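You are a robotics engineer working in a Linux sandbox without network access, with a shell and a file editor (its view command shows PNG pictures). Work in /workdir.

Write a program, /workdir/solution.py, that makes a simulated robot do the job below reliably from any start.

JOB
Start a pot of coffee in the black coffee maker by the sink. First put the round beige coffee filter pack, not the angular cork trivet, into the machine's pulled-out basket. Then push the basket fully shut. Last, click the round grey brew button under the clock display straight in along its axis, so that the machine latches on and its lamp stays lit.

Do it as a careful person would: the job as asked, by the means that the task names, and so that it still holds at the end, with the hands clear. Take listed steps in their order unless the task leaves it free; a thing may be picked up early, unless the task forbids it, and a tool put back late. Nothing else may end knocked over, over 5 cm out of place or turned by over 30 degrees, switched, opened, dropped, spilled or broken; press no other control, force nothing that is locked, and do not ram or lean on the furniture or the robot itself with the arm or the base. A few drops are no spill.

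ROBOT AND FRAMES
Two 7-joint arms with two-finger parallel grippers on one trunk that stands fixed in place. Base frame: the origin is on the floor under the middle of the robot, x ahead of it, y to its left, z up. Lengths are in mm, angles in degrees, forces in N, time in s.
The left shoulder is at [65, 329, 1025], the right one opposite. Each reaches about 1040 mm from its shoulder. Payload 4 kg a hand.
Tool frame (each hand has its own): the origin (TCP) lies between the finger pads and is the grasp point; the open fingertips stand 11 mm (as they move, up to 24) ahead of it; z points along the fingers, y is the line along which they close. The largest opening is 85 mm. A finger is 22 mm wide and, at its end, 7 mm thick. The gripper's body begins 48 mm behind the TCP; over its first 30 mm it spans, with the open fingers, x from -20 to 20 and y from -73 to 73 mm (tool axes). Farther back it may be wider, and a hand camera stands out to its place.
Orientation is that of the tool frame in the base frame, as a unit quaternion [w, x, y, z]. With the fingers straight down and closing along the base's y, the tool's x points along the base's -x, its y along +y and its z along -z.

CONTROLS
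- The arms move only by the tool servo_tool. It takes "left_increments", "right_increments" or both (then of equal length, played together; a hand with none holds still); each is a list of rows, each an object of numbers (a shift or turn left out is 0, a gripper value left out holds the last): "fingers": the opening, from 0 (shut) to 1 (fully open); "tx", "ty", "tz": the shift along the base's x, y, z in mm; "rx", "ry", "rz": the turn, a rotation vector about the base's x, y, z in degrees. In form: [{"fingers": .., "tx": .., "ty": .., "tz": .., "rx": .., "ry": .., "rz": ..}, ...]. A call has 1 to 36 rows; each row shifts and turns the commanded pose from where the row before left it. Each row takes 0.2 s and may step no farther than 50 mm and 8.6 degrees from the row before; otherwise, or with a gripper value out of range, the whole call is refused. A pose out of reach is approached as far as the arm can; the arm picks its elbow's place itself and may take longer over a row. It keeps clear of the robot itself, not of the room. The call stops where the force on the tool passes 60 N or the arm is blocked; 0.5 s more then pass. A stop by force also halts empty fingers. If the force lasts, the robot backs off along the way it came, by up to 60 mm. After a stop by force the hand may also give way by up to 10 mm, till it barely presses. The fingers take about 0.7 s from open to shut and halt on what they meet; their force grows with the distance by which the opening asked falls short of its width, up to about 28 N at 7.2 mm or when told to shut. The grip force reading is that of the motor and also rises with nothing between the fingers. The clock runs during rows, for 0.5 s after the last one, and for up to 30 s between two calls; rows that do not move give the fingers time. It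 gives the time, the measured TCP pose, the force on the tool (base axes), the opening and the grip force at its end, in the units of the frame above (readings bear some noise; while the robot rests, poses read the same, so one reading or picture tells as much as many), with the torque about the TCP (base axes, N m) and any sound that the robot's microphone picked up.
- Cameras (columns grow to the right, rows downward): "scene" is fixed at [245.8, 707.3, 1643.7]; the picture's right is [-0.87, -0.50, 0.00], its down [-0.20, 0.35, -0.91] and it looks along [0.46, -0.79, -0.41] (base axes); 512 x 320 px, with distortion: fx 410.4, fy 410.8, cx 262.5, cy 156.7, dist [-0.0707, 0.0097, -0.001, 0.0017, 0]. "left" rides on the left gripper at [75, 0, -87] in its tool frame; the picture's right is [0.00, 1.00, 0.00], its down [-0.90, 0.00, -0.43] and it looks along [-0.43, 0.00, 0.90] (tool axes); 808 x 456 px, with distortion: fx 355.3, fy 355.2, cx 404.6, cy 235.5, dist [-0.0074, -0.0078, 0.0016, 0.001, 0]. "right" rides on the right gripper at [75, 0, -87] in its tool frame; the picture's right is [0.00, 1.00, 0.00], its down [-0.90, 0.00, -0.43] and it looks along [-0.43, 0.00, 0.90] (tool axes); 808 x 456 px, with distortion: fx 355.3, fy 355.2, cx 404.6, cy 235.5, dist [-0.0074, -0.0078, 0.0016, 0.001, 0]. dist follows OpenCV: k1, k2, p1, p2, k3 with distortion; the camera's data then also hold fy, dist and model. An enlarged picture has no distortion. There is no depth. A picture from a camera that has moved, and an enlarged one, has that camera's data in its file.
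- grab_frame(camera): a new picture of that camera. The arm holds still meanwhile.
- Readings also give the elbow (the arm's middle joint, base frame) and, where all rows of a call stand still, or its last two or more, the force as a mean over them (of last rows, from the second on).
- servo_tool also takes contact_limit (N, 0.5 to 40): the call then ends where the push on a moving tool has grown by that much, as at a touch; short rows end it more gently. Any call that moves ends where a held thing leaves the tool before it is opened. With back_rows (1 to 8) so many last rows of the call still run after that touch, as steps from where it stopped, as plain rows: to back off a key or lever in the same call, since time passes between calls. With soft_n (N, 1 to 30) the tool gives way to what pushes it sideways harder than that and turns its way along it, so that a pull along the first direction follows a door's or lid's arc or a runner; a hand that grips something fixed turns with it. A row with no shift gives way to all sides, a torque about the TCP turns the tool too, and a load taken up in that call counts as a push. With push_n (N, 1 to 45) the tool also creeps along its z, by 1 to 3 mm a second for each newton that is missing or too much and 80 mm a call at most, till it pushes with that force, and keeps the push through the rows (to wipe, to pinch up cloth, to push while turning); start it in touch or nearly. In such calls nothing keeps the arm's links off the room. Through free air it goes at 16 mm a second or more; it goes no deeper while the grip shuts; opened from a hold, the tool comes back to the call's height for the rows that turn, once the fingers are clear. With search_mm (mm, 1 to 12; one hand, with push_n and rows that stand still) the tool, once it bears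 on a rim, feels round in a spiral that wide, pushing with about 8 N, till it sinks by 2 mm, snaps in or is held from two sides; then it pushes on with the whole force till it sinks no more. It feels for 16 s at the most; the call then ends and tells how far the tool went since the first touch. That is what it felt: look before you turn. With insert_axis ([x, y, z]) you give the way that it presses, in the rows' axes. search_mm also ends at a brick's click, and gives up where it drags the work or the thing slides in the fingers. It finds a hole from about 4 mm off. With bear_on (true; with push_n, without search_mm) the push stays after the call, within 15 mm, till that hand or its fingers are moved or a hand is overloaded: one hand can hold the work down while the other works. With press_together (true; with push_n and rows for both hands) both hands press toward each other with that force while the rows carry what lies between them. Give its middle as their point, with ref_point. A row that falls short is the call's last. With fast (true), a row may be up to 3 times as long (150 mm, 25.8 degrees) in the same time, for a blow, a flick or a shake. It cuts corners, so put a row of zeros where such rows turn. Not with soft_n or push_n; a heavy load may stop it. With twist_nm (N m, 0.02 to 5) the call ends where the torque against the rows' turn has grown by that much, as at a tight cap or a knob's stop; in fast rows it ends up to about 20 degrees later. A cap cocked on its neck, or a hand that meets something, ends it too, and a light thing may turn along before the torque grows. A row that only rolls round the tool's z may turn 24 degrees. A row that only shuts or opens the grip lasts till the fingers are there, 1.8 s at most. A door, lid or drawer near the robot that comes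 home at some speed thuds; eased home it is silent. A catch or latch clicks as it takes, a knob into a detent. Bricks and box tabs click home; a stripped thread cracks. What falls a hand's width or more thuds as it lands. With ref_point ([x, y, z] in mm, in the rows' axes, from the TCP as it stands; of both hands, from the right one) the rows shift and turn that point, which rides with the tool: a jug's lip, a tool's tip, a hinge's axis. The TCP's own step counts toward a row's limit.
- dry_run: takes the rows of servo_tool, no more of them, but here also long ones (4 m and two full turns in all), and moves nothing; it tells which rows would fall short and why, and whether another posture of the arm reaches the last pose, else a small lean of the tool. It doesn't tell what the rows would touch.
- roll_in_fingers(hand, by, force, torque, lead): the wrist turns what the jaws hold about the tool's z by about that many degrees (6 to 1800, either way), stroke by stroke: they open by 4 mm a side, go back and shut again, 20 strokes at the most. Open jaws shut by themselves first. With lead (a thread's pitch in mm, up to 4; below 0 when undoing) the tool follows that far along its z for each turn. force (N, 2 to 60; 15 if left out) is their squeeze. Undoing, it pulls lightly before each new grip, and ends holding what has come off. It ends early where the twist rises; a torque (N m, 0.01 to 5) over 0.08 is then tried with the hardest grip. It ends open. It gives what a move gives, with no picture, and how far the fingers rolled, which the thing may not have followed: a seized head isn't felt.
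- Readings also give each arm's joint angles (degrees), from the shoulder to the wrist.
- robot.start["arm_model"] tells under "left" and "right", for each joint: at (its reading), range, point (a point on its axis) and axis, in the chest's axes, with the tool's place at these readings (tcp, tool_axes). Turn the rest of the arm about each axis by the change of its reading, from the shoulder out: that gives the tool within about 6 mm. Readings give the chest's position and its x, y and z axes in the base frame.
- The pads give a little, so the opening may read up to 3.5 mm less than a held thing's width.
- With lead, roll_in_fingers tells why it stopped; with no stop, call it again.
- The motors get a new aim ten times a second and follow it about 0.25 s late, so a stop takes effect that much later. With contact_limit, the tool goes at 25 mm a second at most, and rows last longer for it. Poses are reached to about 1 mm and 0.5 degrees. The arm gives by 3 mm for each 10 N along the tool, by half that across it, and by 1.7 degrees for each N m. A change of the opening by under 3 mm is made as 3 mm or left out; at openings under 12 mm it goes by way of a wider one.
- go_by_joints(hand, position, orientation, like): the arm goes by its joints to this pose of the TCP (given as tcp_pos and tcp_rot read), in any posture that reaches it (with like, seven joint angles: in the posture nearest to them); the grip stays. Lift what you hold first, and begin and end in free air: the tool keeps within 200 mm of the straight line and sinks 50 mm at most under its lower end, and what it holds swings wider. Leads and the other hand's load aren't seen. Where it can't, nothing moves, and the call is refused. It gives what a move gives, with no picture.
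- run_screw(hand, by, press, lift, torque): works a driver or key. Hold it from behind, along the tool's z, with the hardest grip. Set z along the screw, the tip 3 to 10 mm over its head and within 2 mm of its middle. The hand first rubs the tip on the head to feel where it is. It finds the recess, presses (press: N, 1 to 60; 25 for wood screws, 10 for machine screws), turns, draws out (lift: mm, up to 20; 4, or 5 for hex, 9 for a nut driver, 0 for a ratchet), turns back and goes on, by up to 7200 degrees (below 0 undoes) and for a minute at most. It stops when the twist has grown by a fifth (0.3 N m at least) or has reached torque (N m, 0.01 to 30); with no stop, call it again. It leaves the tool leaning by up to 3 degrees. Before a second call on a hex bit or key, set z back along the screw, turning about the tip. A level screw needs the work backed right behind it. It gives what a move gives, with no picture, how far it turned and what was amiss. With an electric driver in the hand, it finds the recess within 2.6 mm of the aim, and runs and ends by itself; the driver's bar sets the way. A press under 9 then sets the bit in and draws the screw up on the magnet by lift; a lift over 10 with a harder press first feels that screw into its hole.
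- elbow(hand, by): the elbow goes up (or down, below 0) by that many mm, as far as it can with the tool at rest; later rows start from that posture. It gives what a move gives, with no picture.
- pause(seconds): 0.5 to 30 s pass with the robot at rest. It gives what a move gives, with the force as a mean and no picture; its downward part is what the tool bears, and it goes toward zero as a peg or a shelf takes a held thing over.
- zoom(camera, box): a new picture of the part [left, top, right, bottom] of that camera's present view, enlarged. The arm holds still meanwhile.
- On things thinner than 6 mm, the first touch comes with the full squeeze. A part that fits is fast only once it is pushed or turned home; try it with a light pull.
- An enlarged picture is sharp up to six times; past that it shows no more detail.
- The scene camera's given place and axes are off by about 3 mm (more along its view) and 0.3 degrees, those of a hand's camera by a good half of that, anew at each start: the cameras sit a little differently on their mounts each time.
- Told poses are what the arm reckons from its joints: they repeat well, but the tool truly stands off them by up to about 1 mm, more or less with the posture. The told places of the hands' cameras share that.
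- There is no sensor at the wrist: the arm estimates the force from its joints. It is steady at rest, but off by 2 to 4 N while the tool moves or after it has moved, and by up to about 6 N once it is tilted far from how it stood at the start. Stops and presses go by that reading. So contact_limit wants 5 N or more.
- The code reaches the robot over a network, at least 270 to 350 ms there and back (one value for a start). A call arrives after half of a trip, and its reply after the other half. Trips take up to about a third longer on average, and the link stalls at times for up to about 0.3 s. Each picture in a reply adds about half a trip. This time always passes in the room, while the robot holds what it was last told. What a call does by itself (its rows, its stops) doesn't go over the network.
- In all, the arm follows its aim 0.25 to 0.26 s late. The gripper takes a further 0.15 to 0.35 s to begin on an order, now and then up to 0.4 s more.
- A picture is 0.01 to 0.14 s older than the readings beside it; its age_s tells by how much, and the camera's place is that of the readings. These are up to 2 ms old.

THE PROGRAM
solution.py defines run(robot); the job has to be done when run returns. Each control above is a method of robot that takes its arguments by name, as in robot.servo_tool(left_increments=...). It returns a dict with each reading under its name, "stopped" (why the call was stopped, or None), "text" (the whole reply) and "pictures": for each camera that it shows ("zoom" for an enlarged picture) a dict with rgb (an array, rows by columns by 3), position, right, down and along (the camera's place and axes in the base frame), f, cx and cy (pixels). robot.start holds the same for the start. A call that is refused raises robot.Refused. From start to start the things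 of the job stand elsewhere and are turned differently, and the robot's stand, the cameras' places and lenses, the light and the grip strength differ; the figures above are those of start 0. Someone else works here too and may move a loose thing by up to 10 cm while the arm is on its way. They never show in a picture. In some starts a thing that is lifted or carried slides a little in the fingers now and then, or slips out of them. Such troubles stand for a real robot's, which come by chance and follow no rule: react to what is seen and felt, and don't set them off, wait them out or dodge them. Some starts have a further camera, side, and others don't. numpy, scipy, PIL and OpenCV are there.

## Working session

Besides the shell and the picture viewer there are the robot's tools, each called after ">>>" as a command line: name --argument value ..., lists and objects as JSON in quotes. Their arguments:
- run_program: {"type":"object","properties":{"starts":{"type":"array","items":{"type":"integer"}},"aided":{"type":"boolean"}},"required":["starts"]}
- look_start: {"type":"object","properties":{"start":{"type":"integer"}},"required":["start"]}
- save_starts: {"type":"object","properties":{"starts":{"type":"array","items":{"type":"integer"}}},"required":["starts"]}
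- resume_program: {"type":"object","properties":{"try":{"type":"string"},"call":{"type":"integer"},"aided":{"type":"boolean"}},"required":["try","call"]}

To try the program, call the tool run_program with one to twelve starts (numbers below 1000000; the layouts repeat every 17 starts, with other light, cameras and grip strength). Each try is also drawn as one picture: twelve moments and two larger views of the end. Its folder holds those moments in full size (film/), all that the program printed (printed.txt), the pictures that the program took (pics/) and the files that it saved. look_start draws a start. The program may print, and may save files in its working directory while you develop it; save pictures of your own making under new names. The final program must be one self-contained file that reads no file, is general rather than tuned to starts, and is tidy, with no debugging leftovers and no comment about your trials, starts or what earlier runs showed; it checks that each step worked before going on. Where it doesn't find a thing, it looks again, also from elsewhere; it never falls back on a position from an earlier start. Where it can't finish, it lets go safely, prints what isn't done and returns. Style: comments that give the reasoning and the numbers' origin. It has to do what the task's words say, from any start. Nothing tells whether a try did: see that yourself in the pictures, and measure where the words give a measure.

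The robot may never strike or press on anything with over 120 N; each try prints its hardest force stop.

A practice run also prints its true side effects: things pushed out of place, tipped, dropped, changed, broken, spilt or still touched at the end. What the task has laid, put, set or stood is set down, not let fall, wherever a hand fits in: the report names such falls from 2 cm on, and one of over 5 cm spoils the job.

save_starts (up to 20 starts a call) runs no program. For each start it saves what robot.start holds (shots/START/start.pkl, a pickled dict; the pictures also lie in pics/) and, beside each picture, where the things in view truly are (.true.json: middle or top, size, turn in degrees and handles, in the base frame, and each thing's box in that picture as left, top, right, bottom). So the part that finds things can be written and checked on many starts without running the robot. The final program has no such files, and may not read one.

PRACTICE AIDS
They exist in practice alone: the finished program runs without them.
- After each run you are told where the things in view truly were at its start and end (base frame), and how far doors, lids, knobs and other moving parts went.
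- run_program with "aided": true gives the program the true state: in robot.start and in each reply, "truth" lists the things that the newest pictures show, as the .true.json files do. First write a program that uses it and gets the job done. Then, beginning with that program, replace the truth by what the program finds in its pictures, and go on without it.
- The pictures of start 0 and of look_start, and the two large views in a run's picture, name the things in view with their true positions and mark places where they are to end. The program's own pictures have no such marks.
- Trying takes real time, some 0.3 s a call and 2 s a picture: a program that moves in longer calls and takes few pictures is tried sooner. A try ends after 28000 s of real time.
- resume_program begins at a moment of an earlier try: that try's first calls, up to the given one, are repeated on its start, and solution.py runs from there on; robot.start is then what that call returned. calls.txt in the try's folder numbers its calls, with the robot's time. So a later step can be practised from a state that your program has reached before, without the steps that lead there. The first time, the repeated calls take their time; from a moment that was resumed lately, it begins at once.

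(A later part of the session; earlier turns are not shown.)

View /workdir/dev/m0.png

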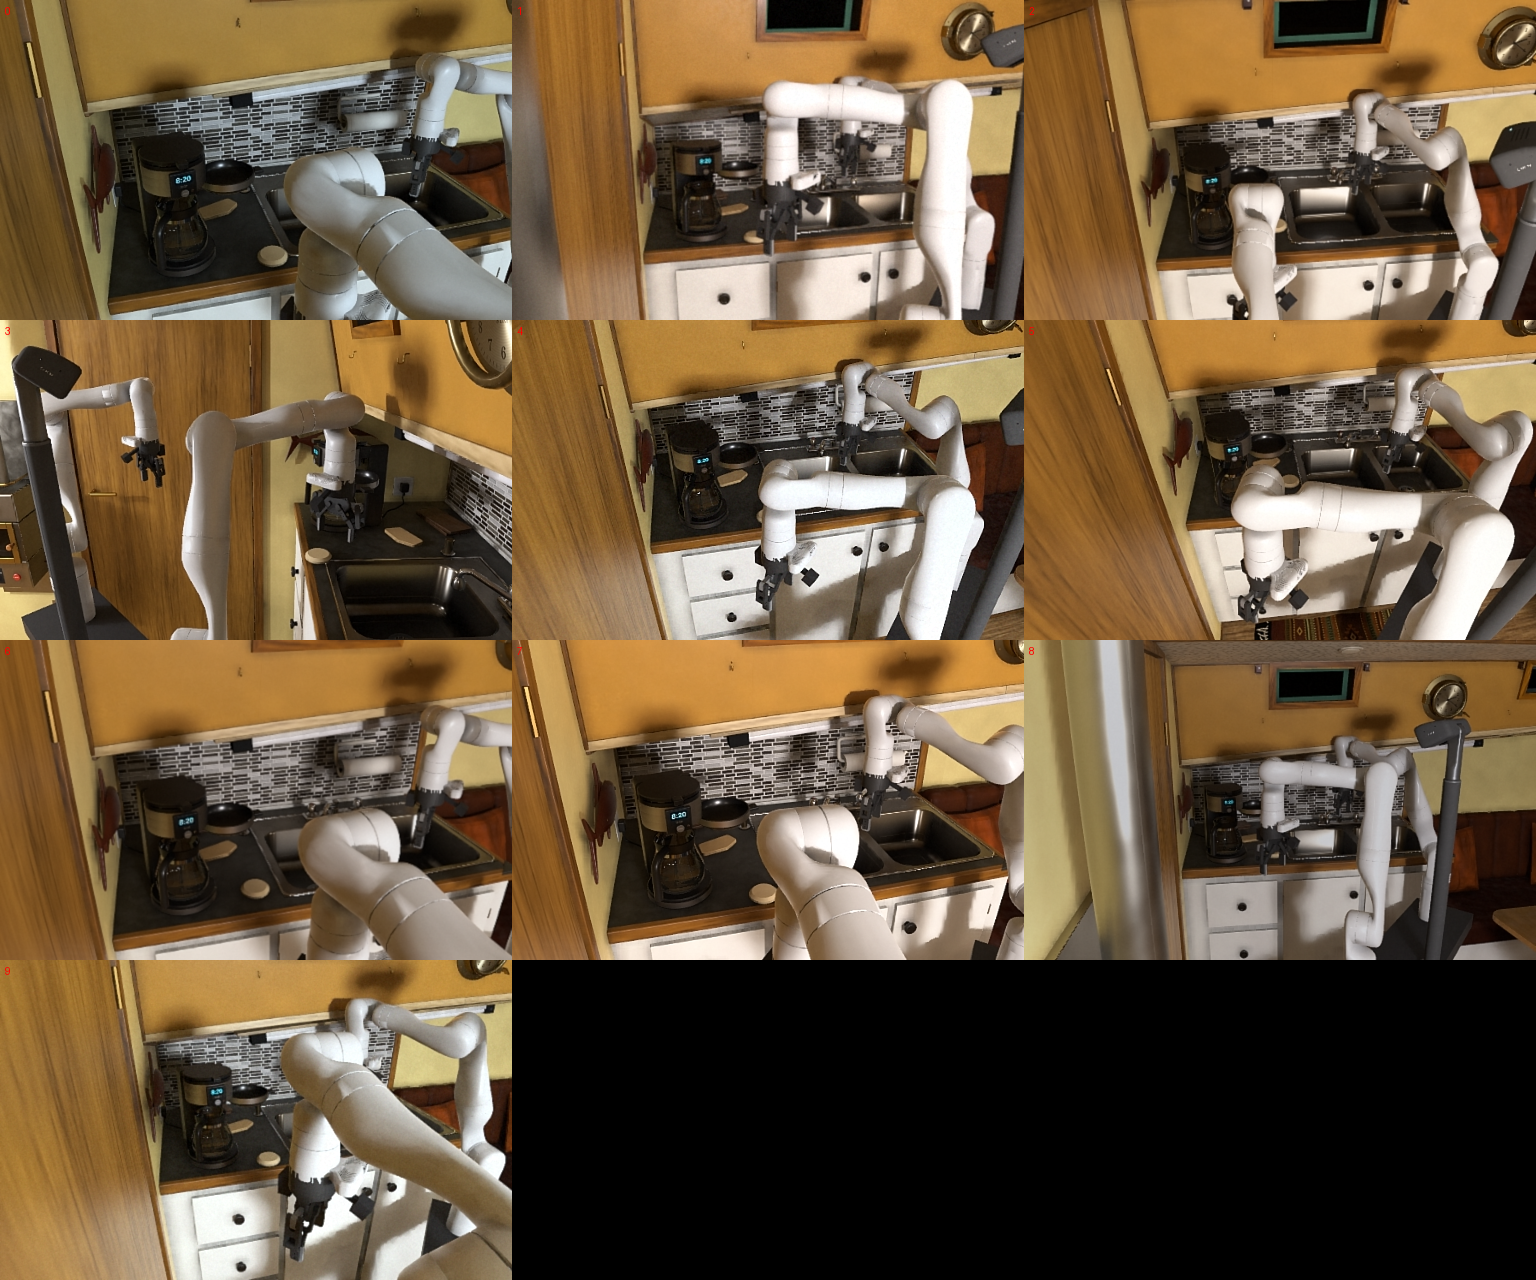

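View /workdir/dev/m1.png

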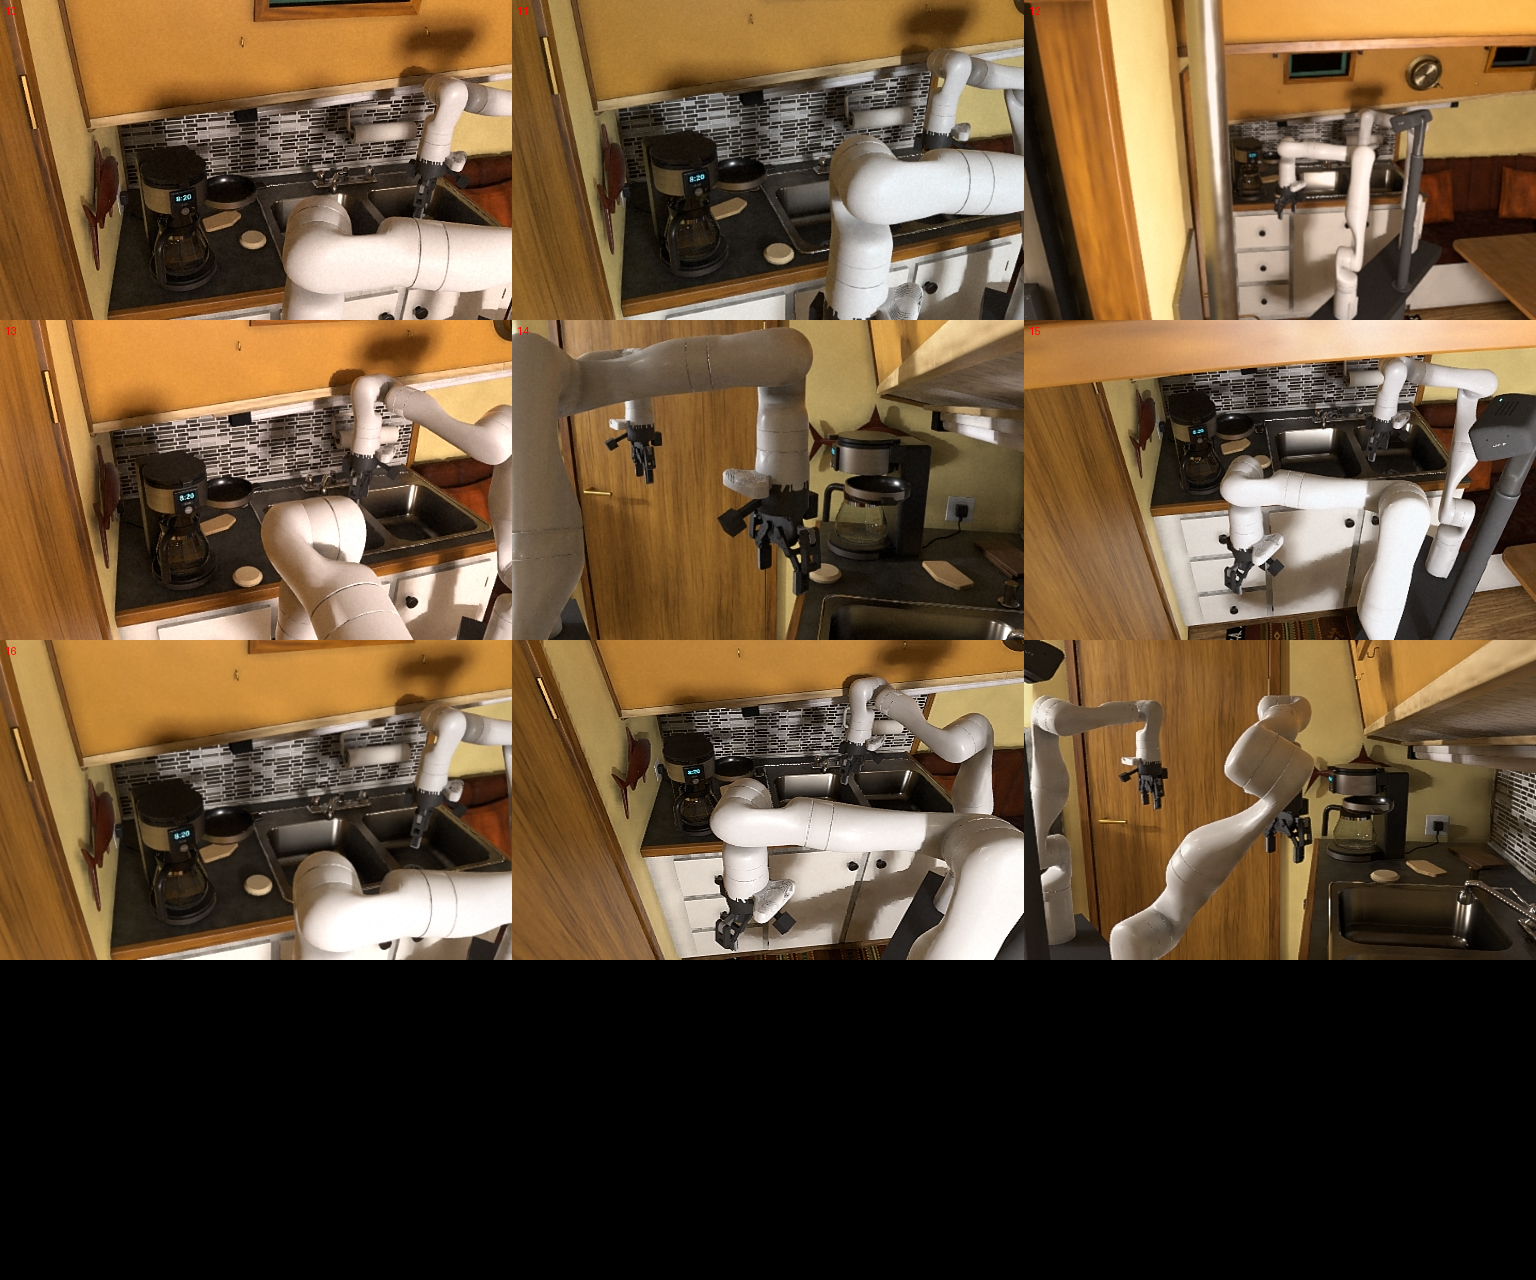

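```bash
cd /workdir; python3 -c "
import json,pickle,numpy as np
for s in range(17):
    d=pickle.load(open(f'shots/{s}/start.pkl','rb'))
    print(s, d['left_joint angles'],d['left_elbow'],'|',d['right_joint angles'],d['right_elbow'], d['pictures']['right']['f'],d['pictures']['right']['cx'],d['pictures']['right']['cy'],d['pictures']['right']['rgb'].shape)
"
cat > solution.py <<'E'
import numpy as np
def run(robot):
    p=robot.start['pictures']['scene']
    def proj(P):
        d=np.array(P)-p['position']; z=d@p['along']
        return p['cx']+p['f']*(d@p['right'])/z, p['cy']+p['f']*(d@p['down'])/z, z
    t={o['name']:o for o in robot.start['truth']}
    for P,r in ((t['coffee filter pack']['centre'],80),(t['coffee filter basket']['centre'],150),(t['coffee filter basket']['centre'],350)):
        u,v,z=proj(P); h=r*p['f']/z
        o=robot.zoom(camera='scene',box=[int(max(0,u-h*1.3)),int(max(0,v-h)),int(min(511,u+h*1.3)),int(min(319,v+h))])
        print(o['text']); print({k:(v.shape if k=='rgb' else v) for k,v in o['pictures']['zoom'].items()})
E
```

```text
0 [106.1, -29.6, 69.0, 92.9, 27.8, 97.8, 144.1] [125.0, 521.9, 1393.9] | [115.0, -40.0, 61.6, 92.7, 36.0, 105.5, 130.8] [181.0, -567.8, 1351.0] 355.3 404.6 235.5 (456, 808, 3)
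1 [-107.6, -17.8, -80.2, 89.8, -17.6, 93.1, -153.0] [90.9, 199.1, 1424.0] | [39.2, 24.9, 66.6, 72.1, -23.0, 96.9, -157.5] [208.2, -222.1, 1404.0] 355.3 404.6 235.5 (456, 808, 3)
2 [116.0, -40.9, 60.7, 92.7, 36.7, 106.6, 129.3] [187.0, 570.2, 1345.9] | [39.1, 25.0, 66.6, 72.1, -23.0, 96.8, -157.5] [208.0, -221.9, 1404.1] 355.3 404.6 235.5 (456, 808, 3)
3 [108.7, -32.8, 66.9, 92.8, 30.4, 99.8, 140.1] [140.0, 538.0, 1382.1] | [39.1, 25.0, 66.6, 72.1, -23.0, 96.8, -157.5] [207.9, -222.0, 1404.0] 355.3 404.6 235.5 (456, 808, 3)
4 [-107.5, -17.4, -80.6, 89.9, -17.1, 93.0, -153.5] [89.8, 201.1, 1424.1] | [39.1, 25.0, 66.6, 72.1, -23.0, 96.8, -157.5] [207.9, -222.1, 1403.9] 355.3 404.6 235.5 (456, 808, 3)
5 [-109.0, -20.7, -77.5, 89.7, -20.2, 94.5, -149.4] [100.0, 181.0, 1416.0] | [-109.5, -21.5, -76.7, 89.8, -21.0, 94.9, -148.2] [104.0, -175.9, 1413.9] 355.3 404.6 235.5 (456, 808, 3)
6 [107.8, -31.7, 67.5, 92.8, 29.5, 99.2, 141.5] [134.9, 533.1, 1386.0] | [115.0, -40.0, 61.5, 92.8, 36.0, 105.5, 130.7] [180.0, -567.9, 1351.0] 355.3 404.6 235.5 (456, 808, 3)
7 [113.0, -37.8, 63.3, 92.8, 34.3, 103.7, 133.7] [167.1, 559.9, 1361.2] | [39.1, 25.0, 66.7, 72.2, -23.1, 96.8, -157.9] [207.9, -222.1, 1404.1] 355.3 404.6 235.5 (456, 808, 3)
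8 [-107.6, -17.4, -80.7, 89.8, -17.2, 93.0, -153.5] [90.0, 201.0, 1423.8] | [39.1, 25.0, 66.6, 72.1, -23.0, 96.8, -157.5] [208.1, -222.0, 1404.1] 355.3 404.6 235.5 (456, 808, 3)
9 [113.1, -37.8, 63.2, 92.8, 34.3, 103.7, 133.6] [168.1, 560.1, 1360.9] | [39.2, 25.0, 66.6, 72.1, -22.9, 96.8, -157.5] [208.2, -222.1, 1404.1] 355.3 404.6 235.5 (456, 808, 3)
10 [-107.1, -16.4, -81.6, 89.8, -16.2, 92.4, -154.8] [86.1, 207.8, 1427.0] | [112.5, -37.2, 63.7, 92.8, 33.9, 103.2, 134.4] [164.1, -558.0, 1362.9] 355.3 404.6 235.5 (456, 808, 3)
11 [-109.6, -21.8, -76.5, 89.8, -21.2, 95.0, -147.8] [105.2, 174.1, 1413.1] | [115.0, -40.0, 61.6, 92.7, 36.0, 105.5, 130.8] [179.8, -568.0, 1351.1] 355.3 404.6 235.5 (456, 808, 3)
12 [-107.1, -16.4, -81.5, 89.8, -16.2, 92.5, -154.8] [86.0, 208.1, 1427.0] | [112.5, -37.3, 63.7, 92.8, 33.9, 103.2, 134.3] [164.1, -558.2, 1363.0] 355.3 404.6 235.5 (456, 808, 3)
13 [113.0, -37.8, 63.3, 92.8, 34.3, 103.8, 133.7] [166.9, 560.2, 1361.0] | [39.2, 25.0, 66.7, 72.1, -22.9, 96.8, -157.6] [207.8, -221.1, 1404.0] 355.3 404.6 235.5 (456, 808, 3)
14 [-109.0, -20.6, -77.5, 89.9, -20.2, 94.4, -149.3] [99.9, 180.9, 1415.9] | [-109.4, -21.6, -76.6, 89.8, -21.1, 95.0, -148.3] [103.1, -174.9, 1414.1] 355.3 404.6 235.5 (456, 808, 3)
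15 [-107.0, -16.3, -81.5, 89.9, -16.2, 92.4, -154.8] [86.3, 208.1, 1427.0] | [112.6, -37.3, 63.7, 92.8, 33.9, 103.2, 134.4] [164.0, -557.8, 1363.1] 355.3 404.6 235.5 (456, 808, 3)
16 [-109.6, -21.8, -76.5, 89.9, -21.3, 95.1, -147.8] [105.0, 174.2, 1413.1] | [115.0, -40.0, 61.6, 92.7, 36.0, 105.5, 130.8] [180.1, -568.2, 1350.9] 355.3 404.6 235.5 (456, 808, 3)
```

>>> run_program --starts '[0,14]' --aided true

```text
start 0: the program ran to its end; ended at 2 s after 3 calls; force stops 0; side effects: none; picture: runs/003_start0/film.png
truly, at the start (base frame, mm): coffee filter pack middle [687.0, -102.0, 931.0], turned 130.0 degrees; inside of the coffee filter basket top [834.0, -102.0, 1124.0], turned -123.0 degrees; coffee filter basket middle [829.0, -109.0, 1131.0], slid to 140.0 (shut 0.0, open 140.0); brew button middle [832.0, 66.0, 1169.0], slid to -0.0 (shut 0.0, open 3.0); tap spout middle [708.0, -589.0, 1002.0], turned to 0.0 degrees (shut 0.0, open 80.0); toilet door middle [573.0, 651.0, 896.0], turned to 0.0 degrees (shut 0.0, open 100.0)
truly, at the end (base frame, mm): coffee filter pack middle [687.0, -102.0, 931.0], turned 130.0 degrees; inside of the coffee filter basket top [834.0, -102.0, 1124.0], turned -123.0 degrees; coffee filter basket middle [829.0, -109.0, 1131.0], slid to 140.0 (shut 0.0, open 140.0); brew button middle [832.0, 66.0, 1169.0], slid to -0.0 (shut 0.0, open 3.0); tap spout middle [708.0, -589.0, 1002.0], turned to 0.0 degrees (shut 0.0, open 80.0); toilet door middle [573.0, 651.0, 896.0], turned to 0.0 degrees (shut 0.0, open 100.0)
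truly, parts that move: coffee filter basket slides from 0 (shut) to 140 (open) mm: 140 at the start, 140 to 140 on the way, 140 at the end; brew button slides from 0 (shut) to 3 (open) mm: -0 at the start, -0 to -0 on the way, -0 at the end; tap spout turns from 0 (shut) to 80 (open) degrees: 0 at the start, 0 to 0 on the way, 0 at the end; toilet door turns from 0 (shut) to 100 (open) degrees: 0 at the start, 0 to 0 on the way, 0 at the end
5.44 times; it has an f, cx and cy of its own
{'position': array([ 245.8,  707.3, 1643.7]), 'right': array([-0.8658, -0.5004,  0.    ]), 'down': array([-0.2038,  0.3526, -0.9133]), 'along': array([ 0.457 , -0.7908, -0.4073]), 'f': 2232.2, 'cx': 212.5, 'cy': -383.1, 'age_s': 0.104, 'rgb': (320, 512, 3)}
2.89 times; it has an f, cx and cy of its own
{'position': array([ 245.8,  707.3, 1643.7]), 'right': array([-0.8658, -0.5004,  0.    ]), 'down': array([-0.2038,  0.3526, -0.9133]), 'along': array([ 0.457 , -0.7908, -0.4073]), 'f': 1186.2, 'cx': 361.3, 'cy': 94.7, 'age_s': 0.092, 'rgb': (320, 512, 3)}
1.22 times; it has an f, cx and cy of its own
{'position': array([ 245.8,  707.3, 1643.7]), 'right': array([-0.8658, -0.5004,  0.    ]), 'down': array([-0.2038,  0.3526, -0.9133]), 'along': array([ 0.457 , -0.7908, -0.4073]), 'f': 499.7, 'cx': 302.5, 'cy': 131.3, 'age_s': 0.071, 'rgb': (320, 512, 3)}

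start 14: the program ran to its end; ended at 1 s after 3 calls; force stops 0; side effects: none; picture: runs/003_start14/film.png
truly, at the start (base frame, mm): coffee filter pack middle [675.0, -96.0, 931.0], turned -28.0 degrees; coffee filter basket middle [794.0, -144.0, 1131.0], slid to 140.0 (shut 0.0, open 140.0); toilet door middle [537.0, 615.0, 896.0], turned to 0.0 degrees (shut 0.0, open 100.0); tap spout middle [673.0, -624.0, 1002.0], turned to 0.0 degrees (shut 0.0, open 80.0)
truly, at the end (base frame, mm): coffee filter pack middle [675.0, -96.0, 931.0], turned -28.0 degrees; coffee filter basket middle [794.0, -144.0, 1131.0], slid to 140.0 (shut 0.0, open 140.0); toilet door middle [537.0, 615.0, 896.0], turned to 0.0 degrees (shut 0.0, open 100.0); tap spout middle [673.0, -624.0, 1002.0], turned to 0.0 degrees (shut 0.0, open 80.0)
truly, parts that move: coffee filter basket slides from 0 (shut) to 140 (open) mm: 140 at the start, 140 to 140 on the way, 140 at the end; toilet door turns from 0 (shut) to 100 (open) degrees: 0 at the start, 0 to 0 on the way, 0 at the end; tap spout turns from 0 (shut) to 80 (open) degrees: 0 at the start, 0 to 0 on the way, 0 at the end; brew button slides from 0 (shut) to 3 (open) mm: -0 at the start, -0 to -0 on the way, -0 at the end
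4.90 times; it has an f, cx and cy of its own
{'position': array([  52.4, -785.7, 1428.5]), 'right': array([ 0.8277, -0.5611,  0.    ]), 'down': array([-0.1451, -0.214 , -0.966 ]), 'along': array([ 0.542 ,  0.7996, -0.2585]), 'f': 2011.9, 'cx': 1.2, 'cy': -320.5, 'age_s': 0.122, 'rgb': (320, 512, 3)}
2.54 times; it has an f, cx and cy of its own
{'position': array([  52.4, -785.7, 1428.5]), 'right': array([ 0.8277, -0.5611,  0.    ]), 'down': array([-0.1451, -0.214 , -0.966 ]), 'along': array([ 0.542 ,  0.7996, -0.2585]), 'f': 1044.4, 'cx': -13.6, 'cy': 114.9, 'age_s': 0.068, 'rgb': (320, 512, 3)}
1.07 times; it has an f, cx and cy of its own
{'position': array([  52.4, -785.7, 1428.5]), 'right': array([ 0.8277, -0.5611,  0.    ]), 'down': array([-0.1451, -0.214 , -0.966 ]), 'along': array([ 0.542 ,  0.7996, -0.2585]), 'f': 438.4, 'cx': 218.3, 'cy': 140.1, 'age_s': 0.091, 'rgb': (320, 512, 3)}
```

```bash
cd /workdir; ls -R runs/003_start0 | head -40; cat runs/003_start0/calls.txt; cat > dev/mont.py <<'E'
import sys
from PIL import Image, ImageDraw
def mont(files,out,cols=2,scale=1.0):
    ims=[Image.open(f).convert('RGB') for f in files]
    w=int(max(i.size[0] for i in ims)*scale);h=int(max(i.size[1] for i in ims)*scale)
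    rows=(len(ims)+cols-1)//cols
    W=Image.new('RGB',(w*cols,h*rows))
    for k,(im,f) in enumerate(zip(ims,files)):
        im=im.resize((int(im.size[0]*scale),int(im.size[1]*scale)),Image.LANCZOS)
        ImageDraw.Draw(im).text((4,4),f.replace('runs/','').replace('/pics','')[-40:],fill=(0,255,0))
        W.paste(im,((k%cols)*w,(k//cols)*h))
    W.save(out)
if __name__=='__main__':
    mont(sys.argv[4:],sys.argv[1],int(sys.argv[2]),float(sys.argv[3]))
E
python3 dev/mont.py dev/a.png 3 1.2 runs/003_start0/pics/*zoom*.png runs/003_start14/pics/*zoom*.png
```

```text
runs/003_start0:
calls.txt
film
film.png
pics
printed.txt
solution.py

runs/003_start0/film:
00_0s.png
01_0s.png
02_0s.png
03_0s.png
04_0s.png
05_0s.png
06_2s.png
07_2s.png
08_2s.png
09_2s.png
10_2s.png
11_2s.png

runs/003_start0/pics:
000_left.json
000_left.png
000_right.json
000_right.png
000_scene.json
000_scene.png
001_zoom.json
001_zoom.png
002_zoom.json
002_zoom.png
003_zoom.json
003_zoom.png
1 0.2 s zoom
2 0.8 s zoom
3 1.3 s zoom
```

View /workdir/dev/a.png

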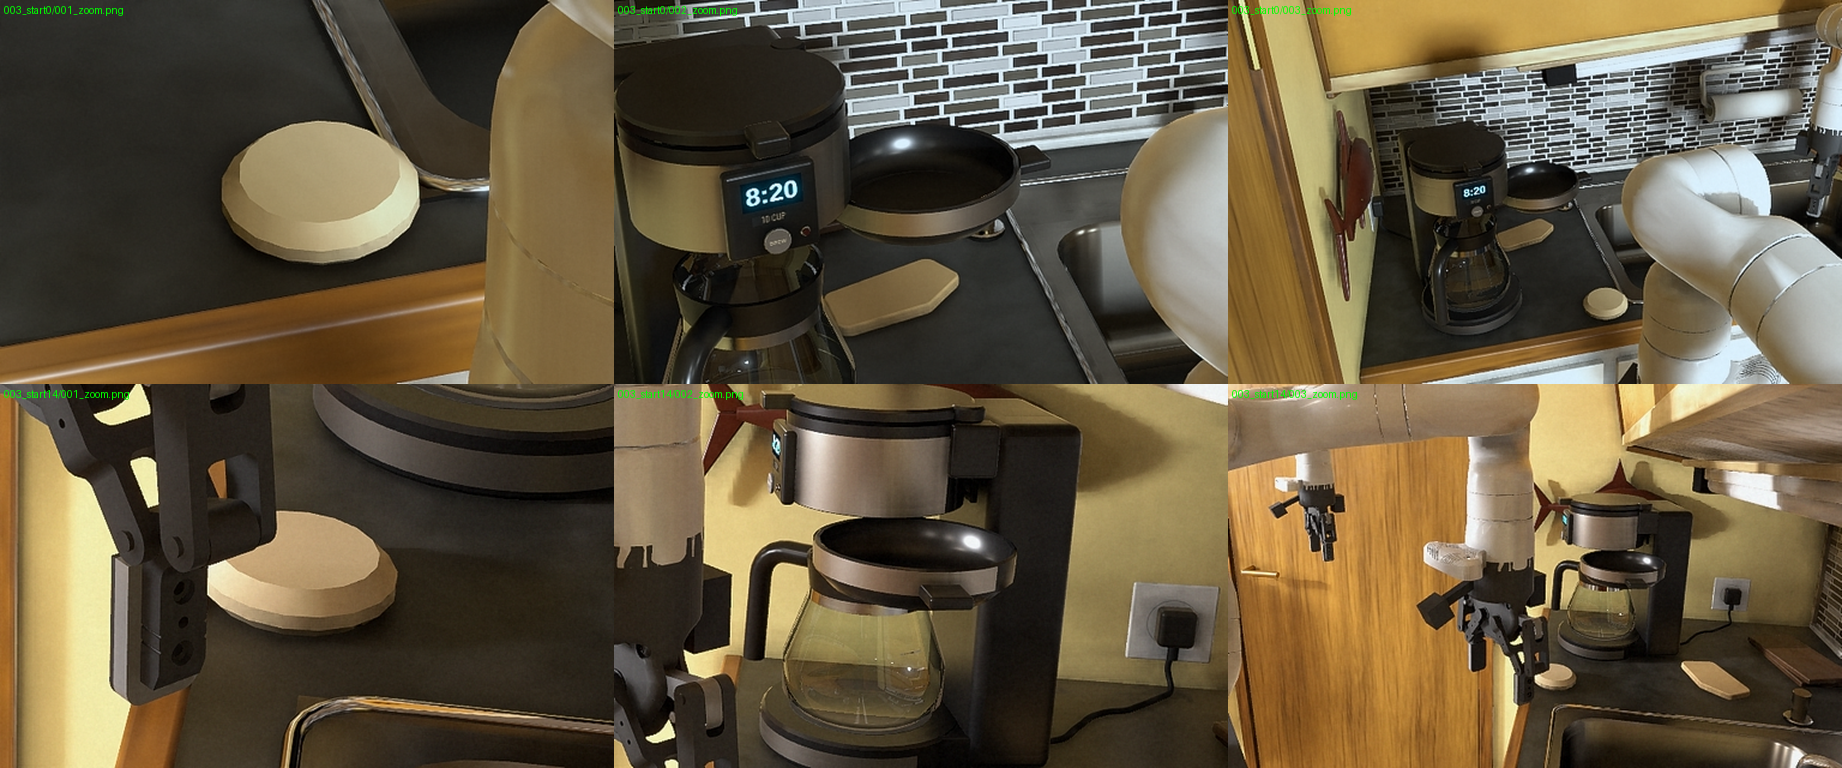

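```bash
cd /workdir; cat > dev/util.py <<'E'
import json,pickle,numpy as np,cv2
from PIL import Image
def load(png):
    c=json.load(open(png.replace('.png','.json')))
    c={k:(np.array(v) if isinstance(v,list) else v) for k,v in c.items()}
    c['rgb']=np.array(Image.open(png).convert('RGB'))
    return c
def K(c): return np.array([[c['f'],0,c['cx']],[0,c.get('fy',c['f']),c['cy']],[0,0,1.]])
def ray(c,u,v):
    p=cv2.undistortPoints(np.array([[[u,v]]],float),K(c),np.array(c.get('dist',np.zeros(5)),float))[0,0]
    d=c['right']*p[0]+c['down']*p[1]+c['along']; return d/np.linalg.norm(d)
def proj(c,P):
    d=np.atleast_2d(P)-c['position']; q=np.stack([d@c['right'],d@c['down'],d@c['along']],1)
    return cv2.projectPoints(q,np.zeros(3),np.zeros(3),K(c),np.array(c.get('dist',np.zeros(5)),float))[0][:,0]
def tri(obs):
    A=np.zeros((3,3));b=np.zeros(3)
    for c,u,v in obs:
        d=ray(c,u,v);M=np.eye(3)-np.outer(d,d);A+=M;b+=M@c['position']
    P=np.linalg.solve(A,b)
    return P,[np.linalg.norm(np.cross(P-c['position'],ray(c,u,v))) for c,u,v in obs]
def onz(c,u,v,z):
    d=ray(c,u,v); return c['position']+d*(z-c['position'][2])/d[2]
def offset(s):
    t=json.load(open(f'shots/{s%17}/pics/000_scene.true.json'))['things']
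    return np.array([o for o in t if o['name']=='toilet door'][0]['pivot'])-np.array([819,375,0.])
E
python3 -c "
import sys; sys.path.insert(0,'dev')
from util import *
np.set_printoptions(precision=1,suppress=True)
a=load('runs/003_start0/pics/003_zoom.png');b=load('runs/003_start14/pics/003_zoom.png');b['position']=b['position']-offset(14)
P,r=tri([(a,86,77.5),(b,330,52.5)]);print('cab corner',P,r)
e=np.array([1,-1,0])/2**.5; n=np.array([1,1,0])/2**.5
print('depth',P@e,'along',P@n)
# cabinet edge further right
for u,v in ((300,47),(480,24)):
    d=ray(a,u,v); t=(P@e-a['position']@e)/(d@e); Q=a['position']+t*d; print(Q,Q@e,Q@n)
s=load('shots/0/pics/000_scene.png')
for uv in ((110,298),(250,272),(117,205),(260,168),(283,258)):
    Q=onz(s,*uv,920); print(uv,Q,Q@e,Q@n)
for nm,Q in (('basket',np.array([834,-102,1124])),('button',np.array([832,66,1169])),('door',np.array([819,375,0])),('door c',np.array([573,651,0]))): print(nm,Q@e,Q@n)
for s in range(17):
    t=json.load(open(f'shots/{s}/pics/000_scene.true.json'))['things'][0]; Q=np.array(t['centre'])-offset(s); print(s,offset(s),Q,round(Q@e),round(Q@n),t['tilt'])
"

```

```text
cab corner [1062.9  121.8 1347.5] [np.float64(0.5931159385438894), np.float64(0.5931159385438455)]
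depth 665.4779057018454 along 837.7322477436376
[ 763.3 -177.8 1379.3] 665.4779057018453 414.03644489353115
[ 464.8 -476.3 1404.3] 665.4779057018454 -8.145641922901921
(110, 298) [955.6 233.3 920. ] 510.70770939348984 840.6768498353193
(250, 272) [709.2 -27.7 920. ] 521.1320745747076 481.8972669979439
(117, 205) [1288.4  -91.   920. ] 975.3674119734865 846.6715163048427
(260, 168) [1010.1 -594.8  920. ] 1134.8360136471697 293.6214809960964
(283, 258) [ 660.5 -124.7  920. ] 555.2276794978247 378.8971234890911
basket 661.8519471906085 517.6021638285528
button 541.6437943888953 634.9818895055197
door 313.955410846827 844.2854967367376
door c -55.15432893255069 865.4987001723341
0 [0. 0. 0.] [ 687. -102.  931.] 558 414 2
1 [0. 0. 0.] [712. -41. 931.] 532 474 2
2 [0. 0. 0.] [ 763. -175.  930.] 663 416 0
3 [  0. -71.   0.] [ 647. -105.  933.] 532 383 1
4 [0. 0. 0.] [694. -95. 930.] 558 424 0
5 [-36. -36.   0.] [ 793. -193.  930.] 697 424 0
6 [ 35. -36.   0.] [ 745. -109.  930.] 604 450 0
7 [ 35. -36.   0.] [686. -84. 931.] 544 426 2
8 [0. 0. 0.] [ 740. -127.  930.] 613 433 0
9 [  0. -71.   0.] [716. -57. 931.] 547 466 1
10 [0. 0. 0.] [ 819. -198.  930.] 719 439 0
11 [0. 0. 0.] [706. -96. 930.] 567 431 0
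12 [ 35. -36.   0.] [760. -94. 930.] 604 471 0
13 [  0. -71.   0.] [731. -39. 931.] 544 489 2
14 [-36. -36.   0.] [711. -60. 931.] 545 460 2
15 [ 35. -36.   0.] [ 800. -208.  930.] 713 419 0
16 [0. 0. 0.] [ 762. -148.  930.] 643 434 0
```

```bash
cd /workdir; cat > dev/lib0.py <<'E'
import numpy as np, pickle
from scipy.spatial.transform import Rotation as Rot
np.set_printoptions(precision=1,suppress=True)
UP=np.array([0,0,1.])
def aim(h,p):
    h,p=np.radians([h,p])
    z=np.array([np.cos(p)*np.cos(h),np.cos(p)*np.sin(h),-np.sin(p)])
    x=np.array([np.sin(p)*np.cos(h),np.sin(p)*np.sin(h),np.cos(p)])
    return Rot.from_matrix(np.stack([x,np.cross(z,x),z],1))
def hd(h): return np.array([np.cos(np.radians(h)),np.sin(np.radians(h)),0])
class Arm:
    def __init__(s,robot,side):
        s.r=robot;s.side=side;s.st=robot.start
    def g(s,k): return s.st[f'{s.side}_{k}']
    @property
    def pos(s): return np.array(s.g('tcp_pos'),float)
    @property
    def rot(s):
        w,x,y,z=s.g('tcp_rot'); return Rot.from_quat([x,y,z,w])
    def send(s,rows,**kw):
        for i in range(0,len(rows),36):
            s.st=s.r.servo_tool(**{f'{s.side}_increments':rows[i:i+36]},**kw)
            if s.st['stopped']: break
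        print(s.side,'t',s.st['t'],'pos',s.pos,'F',s.g('force'),'w',s.g('gripper_width'),s.g('gripper_force'),'q',s.g('joint angles'),'el',s.g('elbow'),'STOP' if s.st['stopped'] else '',s.st['stopped'] or '', list(s.st.get('pictures',{})))
        return s.st
    def rows(s,wps,step=40,turn=8,fingers=None):
        p,R=s.pos,s.rot;out=[]
        for P,Q in wps:
            P=np.array(P,float);Q=Q or R
            d=P-p;w=(Q*R.inv()).as_rotvec(degrees=True)
            n=int(max(1,np.ceil(np.linalg.norm(d)/step),np.ceil(np.linalg.norm(w)/turn)))
            for i in range(n):
                row=dict(zip(('tx','ty','tz','rx','ry','rz'),map(float,np.r_[d,w]/n)))
                if fingers is not None: row['fingers']=fingers
                out.append(row)
            p,R=P,Q
        return out
    def go(s,P,Q=None,step=40,turn=8,fingers=None,**kw):
        return s.send(s.rows([(P,Q)],step,turn,fingers),**kw)
    def roll_up(s,h):
        ax=np.array(s.r.start['arm_model'][s.side]['axis'][6]); q7=s.g('joint angles')[6]
        x=s.rot.as_matrix()[:,0]; a=(h-np.degrees(np.arctan2(x[1],x[0])))%360
        a=min((a,a-360),key=lambda a:abs(q7+a*ax[2]))
        n=int(np.ceil(abs(a)/8))
        s.send([{'rz':float(a/n)}]*n)
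    def pic(s):
        return s.r.grab_frame(camera=s.side)['pictures'][s.side]
    def zoom(s,P,r):
        p=s.pic0 if hasattr(s,'pic0') else None
        M=s.rot.as_matrix(); c=s.pos+M@np.array([75,0,-87.]); d=M.T@(np.array(P)-c)
        z=d@[-.43,0,.903]; u=404.6+355.3*d[1]/z; v=235.5+355.3*(d@[-.903,0,-.43])/z; h=r*355.3/z
        return s.r.zoom(camera=s.side,box=[int(max(0,u-h*1.77)),int(max(0,v-h)),int(min(807,u+h*1.77)),int(min(455,v+h))])['pictures']['zoom']
E
cat dev/lib0.py > solution.py; cat >> solution.py <<'E'
def run(robot):
    L=Arm(robot,'left');R=Arm(robot,'right')
    R.roll_up(15); print(R.st['text'])
    R.go([500,-220,1230],aim(15,20)); R.pic()
    L.roll_up(-30)
    L.go([560,230,1230],aim(-33,10)); L.pic()
    B=np.array([832,66,1169.]); C=np.array([834,-102,1135.])
    L.go(B-hd(-33)*200,aim(-33,0)); L.pic(); L.zoom(B+[0,0,15],50)
    L.go(B-hd(-33)*100,aim(-33,0)); L.pic(); L.zoom(B+[0,0,15],40)
    L.go(B-hd(-33)*300+[0,0,30],aim(-33,-20)); L.pic()
    L.go([480,280,1200],aim(-33,0))
    R.go([560,-220,1250],aim(15,-15)); R.pic()
    R.go([640,-260,1180],aim(40,5)); R.pic(); R.zoom(C,90)
    R.go([740,-130,1215],aim(15,35)); R.pic(); R.zoom(C,90)
    R.go([600,-130,1100],aim(15,45)); R.pic(); R.zoom([687,-102,931],60)
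    R.go([650,-112,1000],aim(15,50)); R.pic(); R.zoom([687,-102,931],50)
E
```

```text
(no output)
```

>>> run_program --starts '[0]' --aided true

```text
start 0: the program ran to its end; ended at 44 s after 29 calls; force stops 0; side effects: none; picture: runs/004_start0/film.png
truly, at the start (base frame, mm): coffee filter pack middle [687.0, -102.0, 931.0], turned 130.0 degrees; inside of the coffee filter basket top [834.0, -102.0, 1124.0], turned -123.0 degrees; coffee filter basket middle [829.0, -109.0, 1131.0], slid to 140.0 (shut 0.0, open 140.0); brew button middle [832.0, 66.0, 1169.0], slid to -0.0 (shut 0.0, open 3.0); tap spout middle [708.0, -589.0, 1002.0], turned to 0.0 degrees (shut 0.0, open 80.0); toilet door middle [573.0, 651.0, 896.0], turned to 0.0 degrees (shut 0.0, open 100.0)
truly, at the end (base frame, mm): coffee filter pack middle [687.0, -102.0, 931.0], turned 130.0 degrees; inside of the coffee filter basket top [834.0, -102.0, 1124.0], turned -123.0 degrees; coffee filter basket middle [829.0, -109.0, 1131.0], slid to 140.0 (shut 0.0, open 140.0); brew button middle [832.0, 66.0, 1169.0], slid to -0.0 (shut 0.0, open 3.0); coffee carafe middle [902.0, 42.0, 1029.0], turned -73.0 degrees; coffee maker middle [938.0, -3.0, 1078.0], turned -123.0 degrees; cork trivet middle [966.0, -232.0, 926.0], turned -110.0 degrees; coffee maker lid middle [907.0, 15.0, 1243.0], turned to 0.0 degrees (shut 0.0, open 130.0); top sink drawer middle [891.0, -54.0, 716.0], slid to 0.0 (shut 0.0, open 352.0)
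truly, parts that move: coffee filter basket slides from 0 (shut) to 140 (open) mm: 140 at the start, 140 to 140 on the way, 140 at the end; brew button slides from 0 (shut) to 3 (open) mm: -0 at the start, -0 to -0 on the way, -0 at the end; tap spout turns from 0 (shut) to 80 (open) degrees: 0 at the start, 0 to 0 on the way, 0 at the end; toilet door turns from 0 (shut) to 100 (open) degrees: 0 at the start, 0 to 0 on the way, 0 at the end; coffee maker lid turns from 0 (shut) to 130 (open) degrees: 0 at the start, 0 to 0 on the way, 0 at the end; top sink drawer slides from 0 (shut) to 352 (open) mm: 0 at the start, 0 to 0 on the way, 0 at the end

left_tcp_rot: [0.0, 0.0, 1.0, 0.001]
left_force: [0.1, 0.1, -0.5]
left_torque: [-0.04, -0.03, 0.09]
left_gripper_width: 85.2
left_gripper_force: 0.1
left_joint angles: [106.1, -29.6, 69.0, 92.9, 27.8, 97.8, 144.1]
left_elbow: [125.0, 521.9, 1393.9]
right_tcp_pos: [373.9, -334.9, 1129.0]
right_tcp_rot: [0.0, 0.992, 0.128, -0.002]
right_force: [-0.1, -1.0, 0.7]
right_torque: [0.17, -0.07, -0.11]
right_gripper_width: 85.2
right_gripper_force: 0.0
right_joint angles: [71.2, -4.0, 68.7, 92.7, 3.8, 89.0, 12.1]
right_elbow: [61.0, -355.1, 1445.0]
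right joints allow a turn about the tool's z of: [190.0, -220.0]
chest position: [-0.1, 0.1, 1024.7]
chest axes: [[1.0, 0.0, 0.0], [0.0, 1.0, 0.0], [0.0, 0.0, 1.0]]
right t 7.8 pos [ 499.8 -220.3 1229.5] F [-3.7, -3.8, 2.3] w 85.2 0.0 q [28.4, -20.2, 10.6, 125.6, 47.2, 6.0, -44.6] el [-63.9, -402.8, 1419.9]   []
left t 13.2 pos [ 373.3  334.8 1129.3] F [-0.3, 0.7, 0.2] w 85.2 0.1 q [67.7, -3.6, 65.8, 92.7, 3.2, 89.0, 28.1] el [61.1, 352.9, 1445.0]   []
left t 16.6 pos [ 559.9  230.9 1231.1] F [1.0, 1.2, 2.8] w 85.2 0.1 q [88.0, -37.0, 67.7, 124.6, 7.1, -6.0, 27.3] el [61.0, 579.0, 1363.9]   []
left t 18.9 pos [ 665.6  174.5 1168.4] F [1.6, 1.8, 3.1] w 85.2 0.0 q [125.0, -48.4, 99.7, 122.3, 15.2, -34.5, 35.5] el [248.9, 576.9, 1309.1]   []
left t 21.6 pos [ 747.4  120.6 1168.8] F [2.0, 2.5, 3.7] w 85.2 0.0 q [140.9, -51.0, 108.0, 107.1, 11.7, -31.6, 38.0] el [320.0, 523.0, 1294.0]   []
left t 24.9 pos [ 580.1  229.7 1199. ] F [1.9, 2.7, 2.6] w 85.2 0.1 q [116.5, -63.0, 98.2, 138.2, 34.6, -57.5, 40.3] el [236.9, 657.0, 1221.0]   []
left t 27.1 pos [ 480.6  280.3 1199.7] F [1.0, 0.4, 2.1] w 85.2 0.1 q [75.8, -48.9, 68.8, 142.5, 33.8, -21.8, 14.0] el [-8.0, 636.0, 1305.9]   []
right t 29.6 pos [ 559.  -220.2 1250.6] F [-5.1, -4.9, 1.9] w 85.2 0.0 q [-25.0, 10.3, -37.9, 141.4, 3.9, -74.2, 4.3] el [122.0, -366.1, 1438.8]   []
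right t 32.4 pos [ 640.9 -260.7 1179.9] F [-4.4, -1.7, 3.2] w 85.2 0.0 q [-48.4, 24.1, -36.8, 113.0, 75.8, -51.9, -39.2] el [166.9, -460.0, 1410.2]   []
right t 37.3 pos [ 739.7 -129.  1215.1] F [-4.6, -1.1, 1.0] w 85.2 0.2 q [37.2, 20.9, 30.5, 75.9, 157.9, -32.0, -165.6] el [186.0, -243.0, 1417.1]   []
right t 40.4 pos [ 599.8 -130.  1100.2] F [-3.0, -0.8, 0.7] w 85.2 0.2 q [76.5, 15.0, 66.6, 105.1, 149.1, -25.5, -158.8] el [96.1, -221.0, 1430.0]   []
right t 43.0 pos [ 650.3 -112.   999.9] F [-3.2, -1.2, -0.2] w 85.2 0.0 q [54.5, 28.6, 46.6, 100.6, 132.9, -24.0, -145.9] el [184.9, -166.9, 1392.1]   []
```

```bash
cd /workdir; ls runs/004_start0/pics/*.png; python3 dev/mont.py dev/a.png 2 1.0 $(ls runs/004_start0/pics/*.png | grep -v 000_ | head -8); python3 dev/mont.py dev/b.png 2 1.0 $(ls runs/004_start0/pics/*.png | grep -v 000_ | tail -n +9)
```

```text
runs/004_start0/pics/000_left.png
runs/004_start0/pics/000_right.png
runs/004_start0/pics/000_scene.png
runs/004_start0/pics/004_right.png
runs/004_start0/pics/008_left.png
runs/004_start0/pics/011_left.png
runs/004_start0/pics/012_zoom.png
runs/004_start0/pics/014_left.png
runs/004_start0/pics/015_zoom.png
runs/004_start0/pics/018_left.png
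runs/004_start0/pics/021_right.png
runs/004_start0/pics/024_right.png
runs/004_start0/pics/025_zoom.png
runs/004_start0/pics/028_right.png
runs/004_start0/pics/029_zoom.png
runs/004_start0/pics/031_right.png
runs/004_start0/pics/032_zoom.png
runs/004_start0/pics/035_right.png
runs/004_start0/pics/036_zoom.png
```

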